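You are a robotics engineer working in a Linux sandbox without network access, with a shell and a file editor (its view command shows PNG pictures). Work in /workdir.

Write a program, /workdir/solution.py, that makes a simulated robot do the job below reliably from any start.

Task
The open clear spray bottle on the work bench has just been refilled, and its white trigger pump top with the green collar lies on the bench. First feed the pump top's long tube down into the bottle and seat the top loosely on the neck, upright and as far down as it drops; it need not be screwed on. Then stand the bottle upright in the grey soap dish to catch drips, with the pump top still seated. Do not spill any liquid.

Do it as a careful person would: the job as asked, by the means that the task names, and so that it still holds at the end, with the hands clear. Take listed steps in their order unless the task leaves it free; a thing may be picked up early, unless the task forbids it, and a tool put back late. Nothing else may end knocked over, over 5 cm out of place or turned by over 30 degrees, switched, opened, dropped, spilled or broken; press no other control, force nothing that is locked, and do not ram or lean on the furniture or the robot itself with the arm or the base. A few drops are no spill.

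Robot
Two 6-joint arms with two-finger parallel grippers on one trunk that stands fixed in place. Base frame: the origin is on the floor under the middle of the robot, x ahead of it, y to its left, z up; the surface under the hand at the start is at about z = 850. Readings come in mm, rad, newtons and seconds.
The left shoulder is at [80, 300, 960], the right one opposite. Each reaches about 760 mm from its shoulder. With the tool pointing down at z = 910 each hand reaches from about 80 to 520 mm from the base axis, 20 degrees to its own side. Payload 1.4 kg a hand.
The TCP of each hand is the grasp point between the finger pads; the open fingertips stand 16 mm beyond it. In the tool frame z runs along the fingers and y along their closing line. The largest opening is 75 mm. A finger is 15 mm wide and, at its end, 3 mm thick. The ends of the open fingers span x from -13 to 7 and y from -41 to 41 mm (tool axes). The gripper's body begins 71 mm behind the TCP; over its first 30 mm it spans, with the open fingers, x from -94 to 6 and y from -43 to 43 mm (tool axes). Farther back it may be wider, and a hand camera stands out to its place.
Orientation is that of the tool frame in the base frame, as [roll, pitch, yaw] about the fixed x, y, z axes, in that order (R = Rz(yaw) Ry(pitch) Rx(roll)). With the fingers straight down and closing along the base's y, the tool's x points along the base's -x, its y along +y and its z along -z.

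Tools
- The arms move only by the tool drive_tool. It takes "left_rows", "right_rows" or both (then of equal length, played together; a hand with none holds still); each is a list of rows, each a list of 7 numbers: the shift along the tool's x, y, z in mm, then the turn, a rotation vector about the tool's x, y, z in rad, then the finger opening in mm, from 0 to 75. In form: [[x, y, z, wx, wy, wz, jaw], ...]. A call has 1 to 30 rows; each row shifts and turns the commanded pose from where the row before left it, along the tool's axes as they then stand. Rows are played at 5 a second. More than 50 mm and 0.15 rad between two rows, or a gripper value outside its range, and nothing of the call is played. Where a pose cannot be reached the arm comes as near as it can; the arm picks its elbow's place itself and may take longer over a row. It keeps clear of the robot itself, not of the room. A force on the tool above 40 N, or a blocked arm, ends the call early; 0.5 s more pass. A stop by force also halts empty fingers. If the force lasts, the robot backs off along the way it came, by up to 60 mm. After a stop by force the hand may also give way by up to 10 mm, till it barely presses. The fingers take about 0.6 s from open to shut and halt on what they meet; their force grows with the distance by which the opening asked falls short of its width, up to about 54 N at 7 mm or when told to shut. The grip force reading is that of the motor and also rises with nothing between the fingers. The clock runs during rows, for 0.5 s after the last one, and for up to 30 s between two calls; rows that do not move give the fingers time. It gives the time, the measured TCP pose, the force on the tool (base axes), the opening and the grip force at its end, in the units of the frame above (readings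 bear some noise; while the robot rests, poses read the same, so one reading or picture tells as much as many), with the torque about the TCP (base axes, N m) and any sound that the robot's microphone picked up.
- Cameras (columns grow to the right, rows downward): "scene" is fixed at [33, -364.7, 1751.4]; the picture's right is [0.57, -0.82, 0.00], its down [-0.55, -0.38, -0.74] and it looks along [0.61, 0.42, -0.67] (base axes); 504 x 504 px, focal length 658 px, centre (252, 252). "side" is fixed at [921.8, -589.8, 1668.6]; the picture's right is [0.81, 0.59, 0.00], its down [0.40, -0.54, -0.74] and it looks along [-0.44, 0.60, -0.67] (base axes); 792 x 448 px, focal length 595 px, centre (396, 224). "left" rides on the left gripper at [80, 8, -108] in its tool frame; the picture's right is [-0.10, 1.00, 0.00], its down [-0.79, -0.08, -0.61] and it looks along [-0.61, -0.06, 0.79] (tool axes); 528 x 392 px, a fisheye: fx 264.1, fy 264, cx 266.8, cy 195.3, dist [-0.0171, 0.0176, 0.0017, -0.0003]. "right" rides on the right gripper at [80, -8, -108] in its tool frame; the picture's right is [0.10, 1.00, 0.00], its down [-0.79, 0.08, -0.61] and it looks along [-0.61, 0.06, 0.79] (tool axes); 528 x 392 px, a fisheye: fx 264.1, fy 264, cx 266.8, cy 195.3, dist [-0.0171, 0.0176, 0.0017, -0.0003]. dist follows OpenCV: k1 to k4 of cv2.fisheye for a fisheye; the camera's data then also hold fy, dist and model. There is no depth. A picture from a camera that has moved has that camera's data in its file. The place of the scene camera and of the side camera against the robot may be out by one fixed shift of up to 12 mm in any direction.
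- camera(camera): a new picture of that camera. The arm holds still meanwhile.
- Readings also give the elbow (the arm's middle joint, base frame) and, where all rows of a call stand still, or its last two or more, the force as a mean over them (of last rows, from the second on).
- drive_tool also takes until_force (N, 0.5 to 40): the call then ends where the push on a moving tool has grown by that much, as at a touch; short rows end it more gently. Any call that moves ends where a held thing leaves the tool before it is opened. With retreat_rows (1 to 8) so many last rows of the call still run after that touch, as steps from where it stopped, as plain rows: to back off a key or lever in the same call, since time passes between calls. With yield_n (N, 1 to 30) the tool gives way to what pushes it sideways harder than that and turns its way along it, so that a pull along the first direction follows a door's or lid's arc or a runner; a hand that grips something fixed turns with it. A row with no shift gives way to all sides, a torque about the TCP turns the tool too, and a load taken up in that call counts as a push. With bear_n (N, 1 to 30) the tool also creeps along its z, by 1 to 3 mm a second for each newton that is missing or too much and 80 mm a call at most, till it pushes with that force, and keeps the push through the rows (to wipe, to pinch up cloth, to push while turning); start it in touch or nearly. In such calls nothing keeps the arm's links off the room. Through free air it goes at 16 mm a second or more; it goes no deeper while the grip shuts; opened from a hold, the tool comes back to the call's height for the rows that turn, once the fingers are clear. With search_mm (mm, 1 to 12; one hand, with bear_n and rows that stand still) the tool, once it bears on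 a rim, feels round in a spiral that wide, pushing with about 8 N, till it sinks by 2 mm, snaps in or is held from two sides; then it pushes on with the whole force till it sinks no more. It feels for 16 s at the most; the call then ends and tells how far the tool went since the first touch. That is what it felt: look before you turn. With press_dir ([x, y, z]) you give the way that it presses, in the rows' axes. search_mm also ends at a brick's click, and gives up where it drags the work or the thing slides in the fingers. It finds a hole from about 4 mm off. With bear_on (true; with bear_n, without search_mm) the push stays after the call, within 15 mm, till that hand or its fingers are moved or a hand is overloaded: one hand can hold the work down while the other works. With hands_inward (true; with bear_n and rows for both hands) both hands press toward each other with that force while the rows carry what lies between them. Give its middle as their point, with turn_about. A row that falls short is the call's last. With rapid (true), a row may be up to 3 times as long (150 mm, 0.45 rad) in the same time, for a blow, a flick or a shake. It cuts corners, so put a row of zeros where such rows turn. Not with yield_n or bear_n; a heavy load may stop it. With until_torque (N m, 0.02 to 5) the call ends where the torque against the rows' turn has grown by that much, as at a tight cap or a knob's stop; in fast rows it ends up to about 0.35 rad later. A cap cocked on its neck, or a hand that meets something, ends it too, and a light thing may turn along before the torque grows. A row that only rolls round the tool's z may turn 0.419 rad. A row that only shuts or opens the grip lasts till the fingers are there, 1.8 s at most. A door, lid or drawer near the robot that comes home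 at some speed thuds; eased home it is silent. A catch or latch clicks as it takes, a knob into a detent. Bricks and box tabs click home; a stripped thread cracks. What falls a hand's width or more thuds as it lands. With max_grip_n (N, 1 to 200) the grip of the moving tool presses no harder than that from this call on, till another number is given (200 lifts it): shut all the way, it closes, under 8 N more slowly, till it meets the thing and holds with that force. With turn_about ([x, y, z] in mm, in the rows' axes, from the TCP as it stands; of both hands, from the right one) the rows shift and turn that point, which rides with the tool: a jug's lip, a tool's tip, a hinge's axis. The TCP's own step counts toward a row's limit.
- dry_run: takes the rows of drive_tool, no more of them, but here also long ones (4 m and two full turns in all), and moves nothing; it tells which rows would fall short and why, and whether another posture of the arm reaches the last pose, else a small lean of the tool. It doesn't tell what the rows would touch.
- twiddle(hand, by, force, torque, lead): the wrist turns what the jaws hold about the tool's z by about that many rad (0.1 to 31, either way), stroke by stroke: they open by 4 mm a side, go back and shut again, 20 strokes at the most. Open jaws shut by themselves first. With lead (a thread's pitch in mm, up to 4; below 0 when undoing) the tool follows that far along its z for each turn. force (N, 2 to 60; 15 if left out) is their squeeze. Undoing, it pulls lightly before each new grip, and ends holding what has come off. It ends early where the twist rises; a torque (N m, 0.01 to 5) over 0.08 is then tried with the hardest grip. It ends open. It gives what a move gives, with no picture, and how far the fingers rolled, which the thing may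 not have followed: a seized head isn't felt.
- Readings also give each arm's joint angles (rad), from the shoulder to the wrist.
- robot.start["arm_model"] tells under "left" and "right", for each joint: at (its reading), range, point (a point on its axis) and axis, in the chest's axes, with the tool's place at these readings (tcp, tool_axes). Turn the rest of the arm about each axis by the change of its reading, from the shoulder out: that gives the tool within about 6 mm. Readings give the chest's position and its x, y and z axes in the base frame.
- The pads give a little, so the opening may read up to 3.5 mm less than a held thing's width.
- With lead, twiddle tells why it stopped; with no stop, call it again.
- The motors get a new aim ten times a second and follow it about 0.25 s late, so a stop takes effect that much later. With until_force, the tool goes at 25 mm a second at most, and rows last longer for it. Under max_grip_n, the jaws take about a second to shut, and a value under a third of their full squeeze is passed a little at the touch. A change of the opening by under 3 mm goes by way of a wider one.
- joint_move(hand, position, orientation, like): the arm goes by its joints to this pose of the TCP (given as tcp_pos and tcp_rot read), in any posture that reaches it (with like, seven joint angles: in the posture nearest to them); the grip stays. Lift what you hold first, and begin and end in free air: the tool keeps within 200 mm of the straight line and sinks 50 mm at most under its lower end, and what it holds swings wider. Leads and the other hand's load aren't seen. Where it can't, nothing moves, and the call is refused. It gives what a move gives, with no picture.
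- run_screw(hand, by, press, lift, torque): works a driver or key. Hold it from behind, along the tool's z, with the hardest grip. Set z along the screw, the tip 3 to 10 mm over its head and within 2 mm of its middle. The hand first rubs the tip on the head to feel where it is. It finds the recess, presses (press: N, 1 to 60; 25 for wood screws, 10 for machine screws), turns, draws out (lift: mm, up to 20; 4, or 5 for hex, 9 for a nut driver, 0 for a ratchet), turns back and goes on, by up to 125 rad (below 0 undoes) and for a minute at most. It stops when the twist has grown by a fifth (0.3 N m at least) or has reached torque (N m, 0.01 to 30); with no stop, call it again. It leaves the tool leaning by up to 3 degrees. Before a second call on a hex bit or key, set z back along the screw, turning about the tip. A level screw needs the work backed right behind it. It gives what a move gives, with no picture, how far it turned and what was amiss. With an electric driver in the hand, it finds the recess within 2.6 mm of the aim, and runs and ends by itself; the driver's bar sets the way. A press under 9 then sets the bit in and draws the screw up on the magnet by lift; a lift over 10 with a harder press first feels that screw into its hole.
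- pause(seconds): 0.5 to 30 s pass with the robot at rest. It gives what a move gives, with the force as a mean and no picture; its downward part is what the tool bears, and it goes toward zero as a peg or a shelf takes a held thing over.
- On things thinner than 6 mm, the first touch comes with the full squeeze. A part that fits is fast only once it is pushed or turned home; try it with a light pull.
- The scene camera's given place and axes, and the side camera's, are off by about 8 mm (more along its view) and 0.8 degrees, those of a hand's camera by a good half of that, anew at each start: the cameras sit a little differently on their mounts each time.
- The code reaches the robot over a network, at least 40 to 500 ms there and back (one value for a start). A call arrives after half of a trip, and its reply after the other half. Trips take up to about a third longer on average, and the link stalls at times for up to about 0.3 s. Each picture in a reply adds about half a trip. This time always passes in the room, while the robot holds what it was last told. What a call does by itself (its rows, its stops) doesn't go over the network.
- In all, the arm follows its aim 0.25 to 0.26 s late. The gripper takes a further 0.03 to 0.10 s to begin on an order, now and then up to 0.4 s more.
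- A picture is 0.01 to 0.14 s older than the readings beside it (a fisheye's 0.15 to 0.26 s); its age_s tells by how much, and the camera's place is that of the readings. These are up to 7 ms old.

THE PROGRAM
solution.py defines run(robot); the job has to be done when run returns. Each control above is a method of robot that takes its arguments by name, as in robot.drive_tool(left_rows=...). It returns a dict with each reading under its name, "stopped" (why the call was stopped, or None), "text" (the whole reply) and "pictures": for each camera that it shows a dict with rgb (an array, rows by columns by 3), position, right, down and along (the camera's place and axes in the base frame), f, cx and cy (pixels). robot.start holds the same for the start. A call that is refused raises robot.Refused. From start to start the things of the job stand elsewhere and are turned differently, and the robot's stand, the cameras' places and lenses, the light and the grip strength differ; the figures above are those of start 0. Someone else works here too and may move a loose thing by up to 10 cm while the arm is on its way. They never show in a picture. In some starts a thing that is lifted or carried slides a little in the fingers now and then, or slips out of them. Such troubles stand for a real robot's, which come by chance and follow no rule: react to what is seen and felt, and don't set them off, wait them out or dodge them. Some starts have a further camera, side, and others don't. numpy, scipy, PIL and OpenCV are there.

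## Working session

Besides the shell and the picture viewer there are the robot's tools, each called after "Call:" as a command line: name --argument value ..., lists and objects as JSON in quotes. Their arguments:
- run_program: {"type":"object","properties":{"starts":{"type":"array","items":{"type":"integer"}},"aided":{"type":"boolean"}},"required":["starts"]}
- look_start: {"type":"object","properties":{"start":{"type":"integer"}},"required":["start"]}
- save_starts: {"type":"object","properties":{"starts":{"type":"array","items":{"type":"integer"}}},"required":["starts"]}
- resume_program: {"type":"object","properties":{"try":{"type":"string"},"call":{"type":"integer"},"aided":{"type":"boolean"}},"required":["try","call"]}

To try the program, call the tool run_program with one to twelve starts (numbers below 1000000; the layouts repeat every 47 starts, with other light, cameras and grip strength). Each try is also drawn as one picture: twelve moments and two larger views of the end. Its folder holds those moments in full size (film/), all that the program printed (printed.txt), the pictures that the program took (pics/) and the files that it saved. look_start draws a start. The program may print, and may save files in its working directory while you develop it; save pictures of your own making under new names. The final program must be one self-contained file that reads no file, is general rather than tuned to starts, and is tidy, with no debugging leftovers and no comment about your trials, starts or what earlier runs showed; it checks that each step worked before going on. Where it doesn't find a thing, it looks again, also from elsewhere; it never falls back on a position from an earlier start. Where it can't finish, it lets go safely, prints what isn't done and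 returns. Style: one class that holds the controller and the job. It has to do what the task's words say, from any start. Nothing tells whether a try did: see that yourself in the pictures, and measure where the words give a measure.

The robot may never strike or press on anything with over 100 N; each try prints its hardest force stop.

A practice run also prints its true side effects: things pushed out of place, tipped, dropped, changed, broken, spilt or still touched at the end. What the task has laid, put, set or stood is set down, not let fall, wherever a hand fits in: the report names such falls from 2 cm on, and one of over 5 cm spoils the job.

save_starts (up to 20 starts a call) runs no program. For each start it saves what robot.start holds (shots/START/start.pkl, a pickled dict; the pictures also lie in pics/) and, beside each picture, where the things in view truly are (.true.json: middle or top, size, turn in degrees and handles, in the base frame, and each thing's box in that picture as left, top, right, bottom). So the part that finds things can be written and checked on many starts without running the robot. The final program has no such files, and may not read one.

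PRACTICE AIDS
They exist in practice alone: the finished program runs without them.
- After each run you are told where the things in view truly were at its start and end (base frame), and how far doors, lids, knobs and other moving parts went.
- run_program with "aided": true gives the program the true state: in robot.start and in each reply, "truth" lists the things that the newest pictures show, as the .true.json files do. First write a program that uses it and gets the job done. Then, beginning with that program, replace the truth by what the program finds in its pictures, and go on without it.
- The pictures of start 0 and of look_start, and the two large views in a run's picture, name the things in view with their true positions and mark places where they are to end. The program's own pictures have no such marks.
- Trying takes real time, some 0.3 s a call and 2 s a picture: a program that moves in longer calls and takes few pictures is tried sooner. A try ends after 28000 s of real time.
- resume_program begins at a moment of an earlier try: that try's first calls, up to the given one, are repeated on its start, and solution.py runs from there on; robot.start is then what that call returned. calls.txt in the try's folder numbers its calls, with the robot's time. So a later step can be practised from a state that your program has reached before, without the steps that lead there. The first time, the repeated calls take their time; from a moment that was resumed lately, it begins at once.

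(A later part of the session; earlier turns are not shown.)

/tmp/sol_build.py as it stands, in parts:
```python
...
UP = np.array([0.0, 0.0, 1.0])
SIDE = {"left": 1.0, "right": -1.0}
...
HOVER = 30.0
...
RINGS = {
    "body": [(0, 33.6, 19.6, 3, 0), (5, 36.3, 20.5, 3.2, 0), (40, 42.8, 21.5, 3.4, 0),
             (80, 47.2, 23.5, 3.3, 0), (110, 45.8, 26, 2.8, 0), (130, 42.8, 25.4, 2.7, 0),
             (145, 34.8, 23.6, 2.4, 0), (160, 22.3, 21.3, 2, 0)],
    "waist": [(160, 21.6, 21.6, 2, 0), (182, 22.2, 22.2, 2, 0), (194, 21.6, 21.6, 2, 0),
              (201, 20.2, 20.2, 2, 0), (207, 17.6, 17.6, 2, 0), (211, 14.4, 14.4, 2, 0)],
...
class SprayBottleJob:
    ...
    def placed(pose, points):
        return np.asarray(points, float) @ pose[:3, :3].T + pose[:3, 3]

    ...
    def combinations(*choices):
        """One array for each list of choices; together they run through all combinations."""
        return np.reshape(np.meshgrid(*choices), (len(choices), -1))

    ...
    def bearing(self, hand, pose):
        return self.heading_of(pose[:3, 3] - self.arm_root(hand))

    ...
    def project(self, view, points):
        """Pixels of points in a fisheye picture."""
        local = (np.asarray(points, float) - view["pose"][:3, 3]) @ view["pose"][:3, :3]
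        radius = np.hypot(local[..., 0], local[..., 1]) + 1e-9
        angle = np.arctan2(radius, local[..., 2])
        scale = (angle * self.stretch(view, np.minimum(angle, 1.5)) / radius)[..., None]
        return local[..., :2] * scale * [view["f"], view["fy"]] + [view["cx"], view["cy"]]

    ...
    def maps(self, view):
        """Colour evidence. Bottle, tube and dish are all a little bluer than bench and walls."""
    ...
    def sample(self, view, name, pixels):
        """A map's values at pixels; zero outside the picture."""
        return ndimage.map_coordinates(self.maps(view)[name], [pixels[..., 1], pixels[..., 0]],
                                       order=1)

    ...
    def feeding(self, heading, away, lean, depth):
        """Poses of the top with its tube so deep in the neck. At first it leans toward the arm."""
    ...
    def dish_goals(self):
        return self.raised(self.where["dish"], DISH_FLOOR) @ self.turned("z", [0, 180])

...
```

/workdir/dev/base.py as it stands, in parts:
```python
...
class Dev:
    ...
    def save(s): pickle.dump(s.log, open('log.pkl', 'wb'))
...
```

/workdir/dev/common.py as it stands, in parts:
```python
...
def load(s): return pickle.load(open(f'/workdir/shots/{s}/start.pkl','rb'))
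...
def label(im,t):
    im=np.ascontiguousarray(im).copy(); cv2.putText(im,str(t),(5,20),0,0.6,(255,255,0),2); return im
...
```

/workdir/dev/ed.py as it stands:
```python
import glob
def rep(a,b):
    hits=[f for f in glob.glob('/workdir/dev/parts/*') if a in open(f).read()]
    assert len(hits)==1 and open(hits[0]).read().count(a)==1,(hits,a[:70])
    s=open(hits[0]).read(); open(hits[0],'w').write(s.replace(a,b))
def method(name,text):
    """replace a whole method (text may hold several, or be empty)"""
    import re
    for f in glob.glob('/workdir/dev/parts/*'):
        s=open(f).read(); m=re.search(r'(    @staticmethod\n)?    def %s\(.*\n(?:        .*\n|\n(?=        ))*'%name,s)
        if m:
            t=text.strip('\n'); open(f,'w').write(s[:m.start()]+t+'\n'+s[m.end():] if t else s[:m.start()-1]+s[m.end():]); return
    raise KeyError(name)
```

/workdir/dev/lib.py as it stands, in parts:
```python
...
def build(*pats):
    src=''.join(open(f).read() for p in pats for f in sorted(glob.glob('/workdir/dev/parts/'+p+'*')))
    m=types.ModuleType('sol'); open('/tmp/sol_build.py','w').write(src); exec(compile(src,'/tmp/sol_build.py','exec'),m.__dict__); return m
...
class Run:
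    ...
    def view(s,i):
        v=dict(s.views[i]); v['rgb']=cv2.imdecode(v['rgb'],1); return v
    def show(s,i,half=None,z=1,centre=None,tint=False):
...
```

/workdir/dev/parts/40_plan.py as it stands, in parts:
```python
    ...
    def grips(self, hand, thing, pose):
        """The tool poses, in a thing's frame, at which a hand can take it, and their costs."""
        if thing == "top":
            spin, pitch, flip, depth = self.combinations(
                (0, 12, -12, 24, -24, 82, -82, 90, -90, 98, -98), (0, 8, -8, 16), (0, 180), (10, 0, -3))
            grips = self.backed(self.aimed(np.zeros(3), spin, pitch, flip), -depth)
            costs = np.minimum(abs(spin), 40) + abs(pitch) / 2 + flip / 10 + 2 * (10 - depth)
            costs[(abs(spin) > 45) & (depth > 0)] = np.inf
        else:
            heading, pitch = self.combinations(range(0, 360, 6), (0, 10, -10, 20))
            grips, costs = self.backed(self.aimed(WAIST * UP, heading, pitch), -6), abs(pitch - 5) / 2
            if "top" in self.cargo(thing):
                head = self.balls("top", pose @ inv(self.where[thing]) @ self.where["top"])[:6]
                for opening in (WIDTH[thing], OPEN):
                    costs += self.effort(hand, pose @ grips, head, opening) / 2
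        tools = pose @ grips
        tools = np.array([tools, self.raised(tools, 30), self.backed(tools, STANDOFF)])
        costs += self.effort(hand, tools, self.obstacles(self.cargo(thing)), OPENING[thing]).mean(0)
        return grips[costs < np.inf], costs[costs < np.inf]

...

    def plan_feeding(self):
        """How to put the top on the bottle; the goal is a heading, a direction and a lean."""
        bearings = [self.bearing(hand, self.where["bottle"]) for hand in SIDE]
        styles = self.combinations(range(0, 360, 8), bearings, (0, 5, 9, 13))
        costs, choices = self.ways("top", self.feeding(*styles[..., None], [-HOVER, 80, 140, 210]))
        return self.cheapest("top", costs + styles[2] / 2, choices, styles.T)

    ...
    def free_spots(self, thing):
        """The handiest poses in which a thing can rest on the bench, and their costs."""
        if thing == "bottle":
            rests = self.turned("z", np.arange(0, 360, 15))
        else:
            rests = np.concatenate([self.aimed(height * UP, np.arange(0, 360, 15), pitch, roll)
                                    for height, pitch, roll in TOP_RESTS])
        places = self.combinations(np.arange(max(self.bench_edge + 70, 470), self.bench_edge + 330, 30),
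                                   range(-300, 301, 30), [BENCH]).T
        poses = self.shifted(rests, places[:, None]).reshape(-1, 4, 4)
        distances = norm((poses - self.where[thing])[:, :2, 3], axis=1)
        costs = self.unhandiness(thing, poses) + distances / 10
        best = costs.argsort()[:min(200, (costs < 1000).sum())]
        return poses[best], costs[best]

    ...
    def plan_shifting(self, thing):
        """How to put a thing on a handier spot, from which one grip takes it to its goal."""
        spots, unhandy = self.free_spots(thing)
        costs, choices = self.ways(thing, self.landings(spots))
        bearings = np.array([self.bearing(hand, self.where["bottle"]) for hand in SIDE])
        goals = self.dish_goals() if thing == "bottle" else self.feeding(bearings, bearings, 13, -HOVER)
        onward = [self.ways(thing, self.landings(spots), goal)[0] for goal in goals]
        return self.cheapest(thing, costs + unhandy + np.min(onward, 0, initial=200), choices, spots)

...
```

```bash
cd /workdir/dev; cat > /tmp/e1.py <<'EOF'
from ed import *
rep('''costs.argsort()[:min(200, (costs < 1000).sum())]''','''costs.argsort()[:min(9 * len(rests), (costs < 1000).sum())]''')
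rep('''        bearings = np.array([self.bearing(hand, self.where["bottle"]) for hand in SIDE])
        goals = self.dish_goals() if thing == "bottle" else self.feeding(bearings, bearings, 13, -HOVER)
''','''        away, turn = self.combinations(self.bottle_bearings(), (0, 90, -90))
        goals = self.dish_goals() if thing == "bottle" else self.feeding(away + turn, away, 13, -HOVER)
''')
rep('''        bearings = [self.bearing(hand, self.where["bottle"]) for hand in SIDE]
        styles = self.combinations(range(0, 360, 8), bearings, (0, 5, 9, 13))
''','''        styles = self.combinations(range(0, 360, 8), self.bottle_bearings(), (0, 5, 9, 13))
''')
rep('''    def plan_feeding(self):
''','''    def bottle_bearings(self):
        return [self.bearing(hand, self.where["bottle"]) for hand in SIDE]

    def plan_feeding(self):
''')
rep('''(0, 8, -8, 16), (0, 180), (10, 0, -3))''','''range(-24, 25, 8), (0, 180), (10, 0, -3))''')
rep('''            costs[(abs(spin) > 45) & (depth > 0)] = np.inf
''','''            costs[np.where(abs(spin) > 45, depth > 0, abs(pitch - 4) > 12)] = np.inf
''')
EOF
PYTHONPATH=. python /tmp/e1.py; python mock.py 27; grep -n "sight_neck\|seat_collar\|pick\|release\|!!\|FAILED" ../runs/014_start0/dbg.txt | cut -c1-170 | head -50
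```

```text
27 e360  c73 r:bottle(29,0) aside[470.  60.] c179 r:top(-90,16) aside[ 470. -120.] c74 r:top(-90,0) feed[128, 41, 5] ang100 c28 r:bottle(42,-10) | rows 900 calls 126 pics 108 4s
11:59 pick top right gap 31.6 [  0.2   0.6 -10.1] [ -0.8   8.1 -12.2] err 1.1 -1.3 -0.3 / -0 1 -8
27:98 sight_neck [-6.  -5.8  0. ] est [  9.    9.3 260. ] TRUE bottle [ 735. -159.  850.] tilt 0 top-b [ -3.8   5.5 257.2] tilt 5
28:104 sight_neck [-2.3 -1.3  0. ] est [  4.6   4.1 258.9] TRUE bottle [ 734. -159.  850.] tilt 1 top-b [ -9.7   1.2 255.2] tilt 5
29:107 sight_neck [-0.1  1.7  0. ] est [  2.4   2.  258. ] TRUE bottle [ 732. -159.  850.] tilt 1 top-b [ -9.8  -0.3 254.2] tilt 6
31:120 sight_neck [5.2 0.9 0. ] est [ -7.9  -7.5 259.5] TRUE bottle [ 730. -160.  849.] tilt 2 top-b [-13.3  -6.7 257.2] tilt 7
32:123 sight_neck [-4.6 -0.2  0. ] est [  1.6  -5.9 258.6] TRUE bottle [ 733. -159.  850.] tilt 1 top-b [-11.3  -6.7 255.5] tilt 7
33:129 sight_neck [0.1 0.2 0. ] est [ -2.3  -6.5 259.2] TRUE bottle [ 731. -160.  849.] tilt 1 top-b [-12.5  -6.4 255.4] tilt 7
35:139 sight_neck [0.6 0.9 0. ] est [  1.7   2.4 259.9] TRUE bottle [ 732. -159.  850.] tilt 1 top-b [ -8.8   0.3 254.4] tilt 5
37:151 sight_neck [-0.5 -0.7  0. ] est [ -2.3  -5.6 258.9] TRUE bottle [ 730. -159.  850.] tilt 1 top-b [-12.   -4.7 255.1] tilt 7
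39:163 sight_neck [ 0.1 -0.2  0. ] est [  2.5   3.7 259.8] TRUE bottle [ 732. -159.  850.] tilt 0 top-b [ -9.    0.5 255.4] tilt 5
41:175 sight_neck [-0.   0.4  0. ] est [ -2.7  -6.6 258.8] TRUE bottle [ 730. -159.  850.] tilt 1 top-b [-12.   -6.7 254.1] tilt 7
43:182 seat_collar 188.7 TRUE bottle [ 732. -159.  850.] tilt 0 top-b [-12.   -3.8 259.3] tilt 7
44:185 release TRUE bottle [ 732. -160.  850.] tilt 0 top-b [ -7.    1.1 249. ] tilt 0
54:214 pick top right gap 31.6 [  1.4   1.6 -10.3] [-0.2  8.1  0.4] err 2.9 -0.6 0.6 / 0 2 2
59:224 sight_neck [-6.  -1.6  0. ] est [  7.7   4.  258.4] TRUE bottle [ 732. -160.  850.] tilt 0 top-b [ -1.    3.6 256.6] tilt 6
61:230 sight_neck [-1.6 -1.2  0. ] est [  3.8   4.3 263.5] TRUE bottle [ 732. -160.  850.] tilt 0 top-b [ -7.    4.1 261.5] tilt 5
62:235 sight_neck [-1.7 -1.1  0. ] est [  3.6   4.2 258. ] TRUE bottle [ 732. -160.  850.] tilt 0 top-b [ -8.6   3.8 255.4] tilt 5
64:246 sight_neck [5.5 1.3 0. ] est [ -8.4  -8.4 257.1] TRUE bottle [ 729. -160.  849.] tilt 1 top-b [-12.7  -7.  255.8] tilt 7
66:252 sight_neck [-5.   1.7  0. ] est [  2.9  -8.2 255.3] TRUE bottle [ 731. -160.  850.] tilt 0 top-b [ -8.   -6.5 253.3] tilt 7
67:257 sight_neck [-1.   0.9  0. ] est [ -1.8  -7.8 257.5] TRUE bottle [ 729. -160.  850.] tilt 1 top-b [-11.2  -6.  254.7] tilt 7
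70:269 sight_neck [6.  1.9 0. ] est [ -4.9   0.8 259.8] TRUE bottle [ 730. -160.  850.] tilt 0 top-b [ -9.    3.6 257.6] tilt 5
71:273 sight_neck [-4.3 -3.7  0. ] est [  6.8   6.5 259.1] TRUE bottle [ 731. -160.  850.] tilt 0 top-b [ -3.6   6.4 257. ] tilt 5
72:278 sight_neck [6.  0.2 0. ] est [ -4.8   2.3 257.7] TRUE bottle [ 731. -160.  850.] tilt 0 top-b [ -9.1   5.1 254.3] tilt 6
74:289 sight_neck [-6.  -1.4  0. ] est [  3.2  -5.7 259.3] TRUE bottle [ 731. -160.  850.] tilt 0 top-b [ -7.1  -4.  256.4] tilt 8
75:295 sight_neck [-0.6  0.6  0. ] est [ -2.5  -7.7 257.2] TRUE bottle [ 729. -160.  850.] tilt 1 top-b [-11.   -6.3 253.8] tilt 7
78:307 sight_neck [-0.   0.8  0. ] est [  1.5   2.4 261.7] TRUE bottle [ 730. -160.  850.] tilt 0 top-b [ -8.3   2.4 259.6] tilt 5
81:319 sight_neck [ 6.  -0.3  0. ] est [ -8.8  -6.9 260.5] TRUE bottle [ 729. -160.  850.] tilt 1 top-b [-11.8  -4.4 257.9] tilt 8
82:323 sight_neck [-6.  -1.2  0. ] est [  3.2  -5.5 258.7] TRUE bottle [ 730. -160.  850.] tilt 0 top-b [ -6.8  -3.9 256.1] tilt 8
83:328 sight_neck [-0.9  0.8  0. ] est [ -2.7  -7.9 257.7] TRUE bottle [ 728. -160.  850.] tilt 1 top-b [-11.2  -5.6 253.7] tilt 8
85:334 seat_collar 194.9 TRUE bottle [ 730. -160.  850.] tilt 0 top-b [ -9.7  -1.8 256.1] tilt 6
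86:337 release TRUE bottle [ 730. -160.  850.] tilt 0 top-b [-10.5  -1.8 248.2] tilt 8
95:362 confirm!FAILED top err 1.7 -2.2 -0.6 / -0 2 1 moved 1.1 q 0.56
96:362 pick!FAILED top right gap 56.4  err 1.7 -2.2 -0.6 / -0 2 1
97:362 advance!FAILED FAILED t=543.5
107:392 pick top right gap 31.6 [ -0.7   1.6 -10.3] [-0.2  8.1  0.4] err 2.4 1.6 1.0 / -2 3 2
112:402 sight_neck [5.6 0.  0. ] est [ -4.7   3.2 258.8] TRUE bottle [ 730. -160.  850.] tilt 0 top-b [ -2.5   5.5 257.2] tilt 5
113:405 sight_neck [ 1.  -0.8  0. ] est [ -0.6   4.1 258.3] TRUE bottle [ 730. -160.  850.] tilt 0 top-b [  1.7   6.5 256.9] tilt 5
114:408 sight_neck [-0.6 -0.8  0. ] est [  1.9   4.6 258.4] TRUE bottle [ 730. -160.  850.] tilt 0 top-b [  3.5   6.5 256.7] tilt 5
115:411 seat_collar 219.8 TRUE bottle [ 730. -162.  850.] tilt 1 top-b [ -0.5  -0.5 233.8] tilt 1
116:414 release TRUE bottle [ 730. -161.  850.] tilt 0 top-b [  0.7   0.1 233. ] tilt 0
125:445 pick bottle right gap 42.9 [171.1  -0.   -6.9] [-0.   0.1 72.2] err 3.1 0.3 -1.0 / -2
132:463 release TRUE bottle [505.   5. 850.] tilt 0 top-b [  0.2   0.8 233. ] tilt 0
141:495 pick bottle right gap 43.5 [169.6   0.8 -37.7] [ 10.5   6.6 113.7] err 0.5 -1.4 -1.0 / 1
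154:522 release TRUE bottle [736.   3. 859.] tilt 0 top-b [ -0.3  -0.  234. ] tilt 0 in dish [-0.2 -1.4  9. ] 173
```

```bash
cd /workdir/dev; sed -n 12,30p ../runs/014_start0/dbg.txt | cut -c1-150; cat > t24.py <<'EOF'
from lib import *
import sys
S=build('1','2','3','4'); R=Run(S,sys.argv[1])
ims=[]
for i in map(int,sys.argv[2:]):
    v=R.view(i); b=v['true']['bottle']; c=b[:3,3]+[0,0,235]
    u=(np.array([527,391])-R.j.project(v,c))*3
    im=cv2.resize(v['rgb'],None,fx=3,fy=3,interpolation=cv2.INTER_CUBIC)[::-1,::-1].copy()
    a=label(cv2.getRectSubPix(im,(420,520),tuple(map(float,u))),i)
    m=R.j.maps(v); t=np.dstack([np.uint8(np.clip(80+m['tint']*1200,0,255))]*3)
    im=cv2.resize(t,None,fx=3,fy=3,interpolation=cv2.INTER_CUBIC)[::-1,::-1].copy()
    ims.append(np.vstack([a,cv2.getRectSubPix(im,(420,520),tuple(map(float,u)))]))
Image.fromarray(np.hstack(ims)).save('/tmp/a.png')
EOF
python t24.py 014_start0 97 98 106 107
```

```text
61 lift 110 err 0.9 -0.6 -0.3 / -1 1 -7
63 check_hold [  1.4   0.  -11. ] [ -0.2   7.  -12.1] err 0.2 0.8 0.1 / 0 -0 -7 q 0.73
63 plan_feeding right [ 0. 12. 13.]
69 confirm bottle err -3.5 3.5 -0.9 / 3 moved 3.4 q 0.63 0.64
69 check_hold [  0.7  -0.3 -14.4] [  0.5   8.7 -11.2] err 0.5 -0.9 -0.2 / 1 -0 -6 q 0.49 0.42 0.44 0.41 0.43 0.31 0.33 0.37 0.35 0.37 0.33 0.39 0.29
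75 confirm bottle err -3.5 3.5 -0.9 / 3 moved 4.9 q 0.62
75 check_hold [  0.7  -0.3 -15.3] [  0.5   8.8 -11.2] err -0.4 -1.4 -0.4 / 1 -0 -6 q 0.52 0.43 0.46 0.41 0.44 0.29 0.35 0.32 0.33 0.36 0.31 0.41 0.21
79 confirm bottle err -3.5 3.5 -0.9 / 3 moved 1.6 q 0.59
79 check_hold [  0.5  -0.5 -15.1] [  0.6   8.6 -10.9] err 0.0 -1.7 -0.4 / 1 -0 -6 q 0.56 0.44 0.47 0.41 0.45 0.30 0.34 0.33 0.30 0.36 0.32 0.37 0.23
83 confirm bottle err -3.5 3.5 -0.9 / 3 moved 3.9 q 0.65
83 check_hold [ -0.3  -0.6 -13.9] [  0.4  10.1 -11.1] err 1.3 -0.5 0.1 / 1 1 -6 q 0.54 0.48 0.51 0.44 0.46 0.33 0.37 0.32 0.30 0.30 0.30 0.39 0.23
87 confirm bottle err -3.5 3.5 -0.9 / 3 moved 1.7 q 0.63
87 check_hold [ -0.2   0.  -17. ] [ -0.2  10.1 -12.5] err 2.7 -1.5 1.6 / -0 1 -9 q 0.59 0.59 0.59 0.47 0.45 0.33 0.35 0.33 0.38 0.29 0.33 0.34 0.20
92 check_hold [ -0.1   0.8 -15.5] [ -0.1  10.9 -12.2] err 4.1 -1.4 1.5 / 0 2 -10 q 0.62
96 settle [0.2 0.3 1.6] 0.2
98 sight_neck [-6.  -5.8  0. ] est [  9.    9.3 260. ] TRUE bottle [ 735. -159.  850.] tilt 0 top-b [ -3.8   5.5 257.2] tilt 5
104 sight_neck [-2.3 -1.3  0. ] est [  4.6   4.1 258.9] TRUE bottle [ 734. -159.  850.] tilt 1 top-b [ -9.7   1.2 255.2] tilt 5
107 sight_neck [-0.1  1.7  0. ] est [  2.4   2.  258. ] TRUE bottle [ 732. -159.  850.] tilt 1 top-b [ -9.8  -0.3 254.2] tilt 6
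114 lift 259.5 err 3.4 -0.3 3.8 / 0 2 -10
```

View /tmp/a.png

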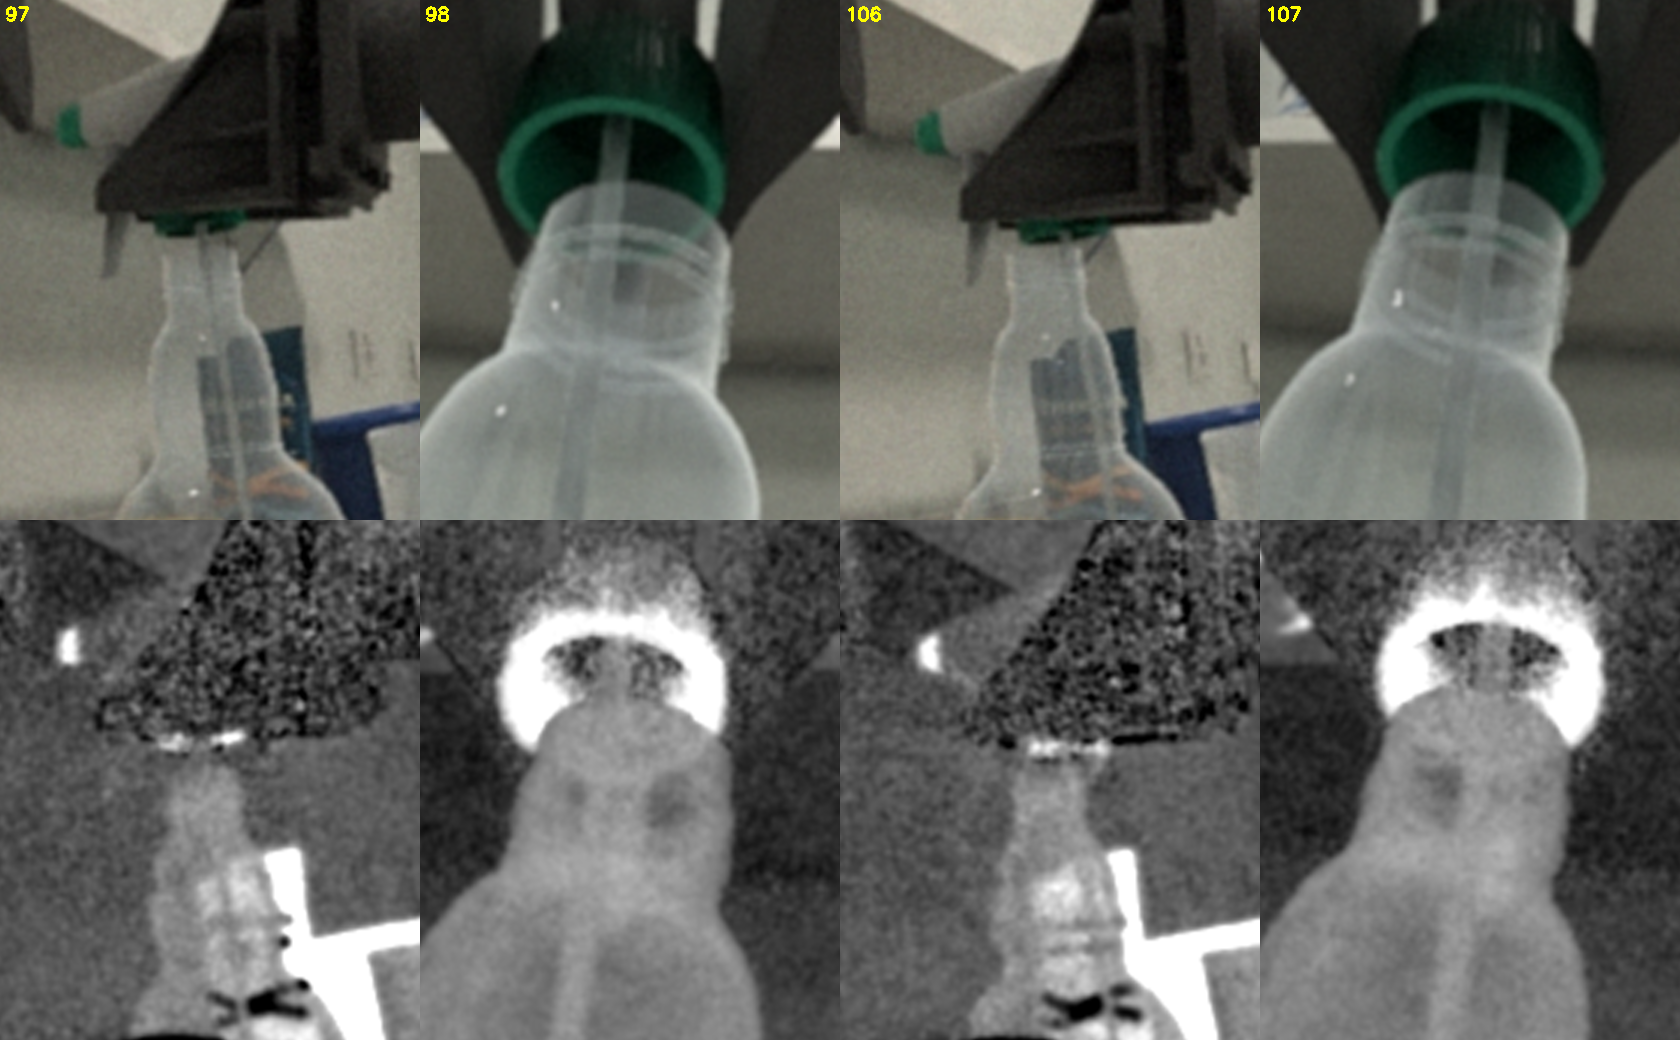

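```bash
cd /workdir/dev; cat > t25.py <<'EOF'
from lib import *
import sys
from scipy import ndimage
S=build('1','2','3','4'); UP=S.UP
rng=np.random.default_rng(0)
D=[]
for d in sorted(glob.glob('/workdir/runs/*')):
    if not os.path.exists(d+'/dbg.txt') or not os.path.exists(d+'/dev.pkl'): continue
    L=[l for l in open(d+'/dbg.txt') if ' sight_neck ' in l]
    if not L: continue
    R=Run(S,os.path.basename(d)); j=R.j
    for l in L[:8]:
        n=int(l.split()[0]); tilt=float(l.split('tilt')[1].split()[0])
        for i in (n-1,n):
            v=R.view(i); T={k:(v['true'][k] if v['true'][k] is not None else R.views[2*n-1-i]['true'][k]) for k in('bottle','top')}
            if T['top'] is None: continue
            side=np.cross(UP,(T['top']-v['pose'])[:3,3]); side/=np.linalg.norm(side); o={}
            for th,name,hs in (('bottle','tint',range(150,250)),('top','green',range(-30,10))):
                axis=j.placed(T[th],np.outer(hs,UP)); pts=axis[:,None]+np.outer(np.arange(-230,231)/5,side)
                o[th]=j.sample(v,name,j.project(v,pts)).astype('f4')
            D.append((os.path.basename(d),i,tilt,np.linalg.norm((T['top']-v['pose'])[:3,3]),o))
pickle.dump(D,open('/tmp/sights.pkl','wb')); print(len(D),len({d[0] for d in D}))
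EOF
python t25.py; cat > t26.py <<'EOF'
from lib import *
from scipy import ndimage
S=build('1'); D=pickle.load(open('/tmp/sights.pkl','rb'))
def old(c):
    c=c[25:82].clip(-.03,.08); rise=ndimage.gaussian_filter(c,(1,3),order=(0,1)); m,r=np.arange(120,241)[:,None],np.arange(60,120)
    p=np.maximum(rise[:,m-r],0)*np.maximum(-rise[:,m+r],0); return (p.sum((0,2)).argmax()-60)/5
prof=np.array(S.RINGS['waist']+S.RINGS['neck'])
def mk(h0,h1,tol,sat,clip=(-.03,.08)):
    def f(c):
        c=c[h0-150:h1-150].clip(*clip); rise=ndimage.gaussian_filter(c,(1.5,3),order=(0,1)); rise=rise/np.hypot(rise,sat)
        R=np.interp(np.arange(h0,h1),prof[:,0],prof[:,1]); r=(5*R[:,None,None]+np.arange(-5*tol,5*tol+1)).astype(int); m=np.arange(120,241)[:,None]; k=np.arange(len(c))[:,None,None]
        p=np.maximum(rise[k,(m-r).clip(0)],0)*np.maximum(-rise[k,(m+r).clip(0,360)],0); return (p.sum((0,2)).argmax()-60)/5
    return f
for name,f in [('old',old)]+[(a,mk(*a)) for a in [(175,236,2,1),(175,236,2,.004),(175,236,2,.002),(175,236,2,.001),(195,236,2,.002),(208,236,2,.002),(175,236,1.5,.002),(175,236,3,.002),(175,236,2,.002,(-1,1))]]:
    rng=np.random.default_rng(0); E=[]
    for n,i,t,dist,o in D:
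        for k in range(3):
            dx,dz=rng.integers(-25,26),rng.integers(-3,4); c=np.roll(o['bottle'],(dz,dx),(0,1))[:,50:-50]; E.append(f(c)-dx/5)
    E=np.array(E).reshape(-1,3); sp=E.max(1)-E.min(1)
    print(name,'n>5',(abs(E)>5).sum(),'spread>1',(sp>1).sum(),'rms %.2f'%E.std(),[(D[k][0][:3]+D[k][0][9:],D[k][1],*E[k].round(0).tolist()) for k in np.flatnonzero((abs(E)>6).any(1))][:3])
EOF
python t26.py
```

```text
62 7
old n>5 29 spread>1 2 rms 3.95 [('0140', 97, -11.0, -11.0, -10.0), ('0140', 103, -10.0, -10.0, -10.0), ('0140', 106, -9.0, -9.0, -9.0)]
(175, 236, 2, 1) n>5 20 spread>1 5 rms 3.51 [('0140', 97, -11.0, -11.0, 3.0), ('0140', 103, -10.0, -10.0, -10.0), ('0140', 106, -9.0, 2.0, -8.0)]
(175, 236, 2, 0.004) n>5 12 spread>1 1 rms 3.02 [('0140', 103, -10.0, -10.0, -10.0), ('0140', 106, -9.0, 2.0, 2.0)]
(175, 236, 2, 0.002) n>5 9 spread>1 1 rms 2.62 []
(175, 236, 2, 0.001) n>5 12 spread>1 2 rms 2.75 [('0140', 106, -9.0, 2.0, 2.0)]
(195, 236, 2, 0.002) n>5 12 spread>1 0 rms 2.66 []
(208, 236, 2, 0.002) n>5 21 spread>1 0 rms 3.16 [('0147', 100, -7.0, -7.0, -7.0), ('0147', 122, 8.0, 8.0, 8.0), ('0147', 136, -8.0, -8.0, -8.0)]
(175, 236, 1.5, 0.002) n>5 8 spread>1 0 rms 2.63 []
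(175, 236, 3, 0.002) n>5 10 spread>1 1 rms 2.74 [('0140', 103, 3.0, 3.0, -10.0)]
(175, 236, 2, 0.002, (-1, 1)) n>5 16 spread>1 3 rms 3.14 [('0140', 103, -10.0, -10.0, -10.0), ('0140', 106, -8.0, 2.0, 2.0), ('0140', 138, 2.0, -8.0, -8.0)]
```

```bash
cd /workdir/dev; sed -n 8,40p ../runs/014_start88/dbg.txt | cut -c1-150; grep -n "sight_neck\|seat_collar" ../runs/014_start7/dbg.txt | cut -c1-170; grep -h -B2 -A6 "confirm!FAILED" ../runs/014_start{10,45}/dbg.txt | cut -c1-150
```

```text
52 confirm top err 0.2 0.1 0.4 / -0 0 -1 moved 1.0 q 0.81 0.81
55 confirm top ? moved 1.8 q 0.79 0.79
59 pick top right gap 32.0 [ 0.4 -1.4 -9.6] [ -0.1   0.1 -12. ] ?
61 lift 110 ?
63 check_hold [-1.8  1.4 -8.6] [ -7.7   6.5 -21.6] err 3.0 -3.4 -2.4 / 7 -42 -12 q 0.39 0.34 0.34 0.39 0.28 0.40 0.27 0.47 0.33 0.39 0.40 0.32 0.43
63 plan_feeding right [  8.  -42.9   0. ]
69 confirm bottle err -1.0 -2.2 -1.7 / 2 moved 3.5 q 0.65 0.65
69 check_hold [-0.9 -0.3 -7.7] [ -5.4  48.7 -18.2] err 7.1 1.8 1.9 / 4 0 -6 q 0.36 0.34 0.32 0.55 0.26 0.58 0.22 0.37 0.30 0.34 0.40 0.35 0.42
74 confirm bottle err -1.0 -2.2 -1.7 / 2 moved 2.4 q 0.65
74 check_hold [ 1.5 -0.4 -9.8] [ -5.7  49.6 -12. ] err 5.7 0.5 0.5 / 1 0 -1 q 0.62
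79 confirm bottle err -1.0 -2.2 -1.7 / 2 moved 3.3 q 0.67
79 check_hold [  1.7  -0.1 -10.7] [ -5.   49.1 -11.8] err 6.0 0.5 -0.7 / 1 0 -0 q 0.60 0.60 0.60 0.32 0.35 0.30 0.31 0.36 0.30 0.39 0.28 0.17 0.23
82 confirm bottle err -1.0 -2.2 -1.7 / 2 moved 3.2 q 0.66
82 check_hold [  2.7  -0.1 -11. ] [ -5.5  49.4 -11.6] err 6.3 -0.2 -1.8 / 1 0 -0 q 0.59 0.59 0.62 0.39 0.33 0.35 0.30 0.39 0.30 0.37 0.27 0.15 0.23
83 advance!FAILED FAILED t=105.9
84 recover False
90 locate bottle True [ 544.5 -153.2  842.4] err 13.5 -15.2 -7.6 / 0 q 0.61 0.51 0.51 0.54 0.59 0.51 0.51 0.54 0.56 0.53 0.40 0.60 0.62 0.45
91 lift 110 err 8.7 1.6 14.4 / 0 1 -4
93 check_hold [  5.1   0.  -18.8] [-3.4 49.4 -8.5] err 5.6 0.6 7.0 / 1 1 -1 q 0.66
95 lift 110 err 5.6 0.9 7.2 / 1 1 -1
98 lower -5.0 TRUE bottle [ 531. -138.  850.] tilt 0 top-b [-46.2 144.6  58.2] tilt 78
101 release TRUE bottle [ 531. -138.  850.] tilt 0 top-b [-124.5  181.5   47.8] tilt 79
101 advance False t=136.5
112 locate bottle True [ 532.2 -139.   846.7] err 1.2 -1.0 -3.3 / 2 q 0.77
112 locate dish True [584.9 107.3 848.3] err -2.1 -0.7 -1.7 / -2 q 0.84
112 locate_top True [407.2  42.9 896.5] err 0.8 -0.6 -1.2 / 0 1 -10 depth -1.0 q 0.84 0.84
112 map_clutter (np.float64(265.0), 188)
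112 plan_feeding left [320.  -42.9  13. ]
116 confirm top err -0.4 -1.1 -0.7 / -0 1 -9 moved 2.2 q 0.83 0.82
119 confirm top err -0.8 -1.2 -0.5 / -0 1 -9 moved 0.8 q 0.77 0.77
122 confirm top err -1.2 -1.3 -0.2 / -0 1 -3 moved 0.5 q 0.78 0.78
125 pick top left gap 31.5 [  0.7   0.1 -10.6] [ 0.1  0.  -0.2] err -0.8 -0.7 -0.3 / 0 1 -4
128 lift 110 err 0.1 0.0 0.3 / 0 1 -4
26:95 sight_neck [4.5 1.3 0. ] est [ -1.   -6.  257.6] TRUE bottle [ 699. -133.  850.] tilt 0 top-b [ -0.1  -6.1 254. ] tilt 7
27:100 sight_neck [ 0.6 -0.7  0. ] est [  2.7  -3.5 257.5] TRUE bottle [ 699. -133.  850.] tilt 0 top-b [  4.2  -5.3 253.5] tilt 7
30:114 sight_neck [-1.2  3.7  0. ] est [ -0.7   1.5 255.5] TRUE bottle [ 699. -133.  850.] tilt 0 top-b [  0.1   1.5 252.1] tilt 6
31:117 sight_neck [-4.2  6.   0. ] est [  2.1  -1.4 257.7] TRUE bottle [ 699. -133.  850.] tilt 0 top-b [ -0.8   4.5 254.5] tilt 5
32:122 sight_neck [ 5.7 -6.   0. ] est [ -8.2  10.8 258.5] TRUE bottle [ 699. -133.  850.] tilt 0 top-b [ -5.6   9.8 254.5] tilt 6
34:132 sight_neck [ 0.  -3.3  0. ] est [  3.   -0.3 258.2] TRUE bottle [ 699. -133.  850.] tilt 0 top-b [  3.9  -0.1 253.2] tilt 9
35:136 sight_neck [-2.   3.7  0. ] est [  4.8  -8.1 259. ] TRUE bottle [ 699. -133.  850.] tilt 0 top-b [  3.9  -5.9 254. ] tilt 8
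36:141 sight_neck [ 1.3 -0.8  0. ] est [  0.9  -3.  257.4] TRUE bottle [ 699. -133.  850.] tilt 0 top-b [  1.6  -2.9 252.7] tilt 9
37:144 seat_collar 218.6 TRUE bottle [ 697. -132.  850.] tilt 0 top-b [  1.2   0.1 233.1] tilt 0
140 lift 15.0 err 4.4 -0.8 6.1 / 1
142 check_hold [171.6   0.8 -39.9] [ 15.5   2.8 158.3] err 0.9 -0.8 2.3 / 4 q 0.53 0.53 0.46
142 confirm!FAILED dish err 1.2 -0.2 -1.0 / -2 moved 16.4 q 0.54
142 carry_bottle!FAILED err 0.9 -0.8 2.3 / 4 TRUE bottle [543. -89. 863.] tilt 1
142 advance!FAILED FAILED t=165.6
142 recover False
148 locate dish True [564.2 -64.3 852.6] err -69.8 -197.3 2.6 / -74 q 0.49 0.49 0.65 0.58 0.53
152 lift 70.0 err 1.7 -2.3 3.0 / 4
154 check_hold [171.1   1.4 -40.8] [ 15.7   2.6 158.9] err 0.8 -1.6 3.3 / 5 q 0.50 0.48 0.47
--
147 lift 15.0 err 5.1 0.6 2.2 / 0
149 check_hold [173.8   0.3  -8.3] [ -0.6   1.  -41.9] err 4.8 -0.3 -1.0 / 0 q 0.50 0.51 0.26
149 confirm!FAILED dish err -10.1 -5.0 0.7 / -0 moved 12.6 q 0.72
149 carry_bottle!FAILED err 4.8 -0.3 -1.0 / 0 TRUE bottle [587. -68. 867.] tilt 1
149 advance!FAILED FAILED t=219.7
149 recover False
155 locate dish True [ 740.9 -149.7  850.5] err -9.1 10.3 0.5 / -4 q 0.64
157 lift 15.0 err 4.1 -0.1 -1.3 / 0
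159 check_hold [171.2   0.4 -10.9] [ -1.3   1.9 -41.4] err 3.3 -2.6 1.3 / 1 q 0.55 0.55 0.51
```

```bash
cd /workdir/runs; for s in 014_start{0,7,10,17,22,45,88}; do echo $s; tac $s/dbg.txt | awk '/ pick bottle/{p++} p==0||/locate dish/{print; if(p&&/locate dish/)exit}' | tac | grep "dish\|carry_bottle" | sed 's/TRUE.*in dish/ in dish/; s/TRUE.*//; s/confirm dish err/c/; s/locate dish True \[.*\] err/L/; s/moved/m/' | tr -s ' ' | tr '\n' '|' | cut -c1-900; echo; done; cd ../dev; python - <<'EOF'
from lib import *
S=build('1','2','3','4'); R=Run(S,'014_start88')
a=np.hstack([R.show(i) for i in (62,63,68)]); R=Run(S,'014_start10'); b=[R.show(i) for i in (141,142)]; R=Run(S,'014_start45'); b.append(R.show(148))
Image.fromarray(np.vstack([a,np.hstack(b)])).save('/tmp/a.png')
EOF
```

```text
014_start0
474 L 1.8 0.5 -3.5 / 0 q 0.75|500 c 1.2 0.3 -3.5 / -1 m 0.9 q 0.71 0.71|505 c 2.5 0.1 -3.5 / -1 m 2.3 q 0.74 0.75|509 c 2.9 -1.0 -3.5 / -3 m 2.0 q 0.65 0.60|510 carry_bottle err 6.5 -2.0 -0.3 / 4 in dish [ 8.2 -2.6 51. ] 177|519 lower 3.2 in dish [-0.6 0.8 10. ] 173|522 release in dish [-0.2 -1.4 9. ] 173|533 L 4.0 2.1 -4.0 / -0 q 0.62 0.56 0.46 0.53 0.62 0.47 0.47 0.48 0.49 0.48 0.46 0.48 0.50 0.48|

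014_start7
158 L 4.1 -0.1 -2.0 / -1 q 0.81|188 c 3.7 -2.9 -1.9 / 3 m 4.4 q 0.79 0.79|193 c 4.5 -3.6 -1.9 / 5 m 2.3 q 0.81 0.79|197 c 5.0 -3.6 -1.9 / 4 m 1.6 q 0.53 0.54|198 carry_bottle err 4.7 -0.3 -0.4 / 1 in dish [ 1.1 0.9 46. ] 178|203 lower 1.4 in dish [ 1.6 -3.2 9. ] -178|206 release in dish [ 3. -0.4 9. ] -178|217 L 4.3 -1.0 -1.7 / -2 q 0.71|

014_start10
183 L 0.1 0.4 -0.4 / -1 q 0.05 0.42 0.40 0.74 0.73|211 c -0.2 1.4 -0.4 / 0 m 2.3 q 0.80 0.75|216 c 1.6 1.9 -0.4 / 0 m 9.4 q 0.65 0.64|220 c 0.5 3.0 -0.4 / -1 m 2.6 q 0.71 0.70|221 carry_bottle err 1.8 0.7 2.2 / 3 in dish [-1.1 1.9 44. ] 176|226 lower 2.1 in dish [ 1.4 -3.3 8. ] 176|229 release in dish [-1.3 -7.5 9. ] 176|240 L 2.6 2.1 -0.9 / -3 q 0.69|

014_start17
195 L 0.8 -1.2 -2.9 / -1 q 0.88|218 c 2.8 -0.2 -2.9 / -3 m 5.3 q 0.85 0.85|223 c 2.5 0.8 -2.8 / -0 m 1.7 q 0.76 0.77|227 c 4.6 1.4 -2.8 / -2 m 5.1 q 0.74 0.74|228 carry_bottle err 2.7 -2.7 -1.4 / -3 in dish [ 1.3 -2.7 44. ] -178|233 lower 0.4 in dish [-2.8 -3.5 9. ] -179|236 release in dish [-5. -5.8 9. ] -178|247 L 2.5 -1.1 -3.3 / 1 q 0.74|

014_start22
133 L -3.1 2.6 -1.6 / -1 q 0.89|158 c -3.9 4.2 -1.6 / -2 m 3.1 q 0.80 0.81|163 c -5.1 5.7 -1.6 / 0 m 3.5 q 0.69 0.63|167 c -3.5 6.2 -1.6 / -2 m 3.9 q 0.76 0.75|168 carry_bottle err 1.6 5.9 -1.8 / 7 in dish [-3.2 7.1 48. ] 172|171 lower -0.1 in dish [2.1 3.6 9. ] 171|174 release in dish [0. 0. 9.] 171|185 L -2.4 3.2 -2.3 / -0 q 0.73|

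014_start45
123 L -10.1 -5.0 0.7 / -0 q 0.64|149 confirm!FAILED dish err -10.1 -5.0 0.7 / -0 m 12.6 q 0.72|149 carry_bottle!FAILED err 4.8 -0.3 -1.0 / 0 |155 L -9.1 10.3 0.5 / -4 q 0.64|159 c -9.9 7.0 0.5 / -1 m 5.8 q 0.70 0.69|164 c -11.2 5.3 0.6 / -0 m 3.1 q 0.54 0.51|168 c -9.8 4.6 0.6 / -1 m 4.2 q 0.63 0.63|169 carry_bottle err 1.2 -0.9 3.2 / 1 in dish [-16.5 2.1 45. ] 175|173 lower 3.1 in dish [-11. -3.8 9. ] 178|176 release in dish [-9.7 -2.3 9. ] 178|187 L -3.1 3.5 -0.8 / -1 q 0.65|

014_start88
183 L -1.9 -0.8 -2.3 / -1 q 0.90|210 c -1.2 -1.4 -2.2 / -0 m 2.0 q 0.84 0.83|215 c -0.6 -1.6 -2.2 / 1 m 1.0 q 0.85 0.85|219 c -0.2 -1.1 -2.2 / 2 m 1.0 q 0.79 0.79|220 carry_bottle err 5.1 1.9 4.3 / -3 in dish [-0.7 -8. 45. ] 2|225 lower 6.0 in dish [ 1.3 -3.4 9. ] 5|228 release in dish [-0.6 2.2 9. ] 5|239 L -0.1 0.1 -2.7 / -2 q 0.68|
```

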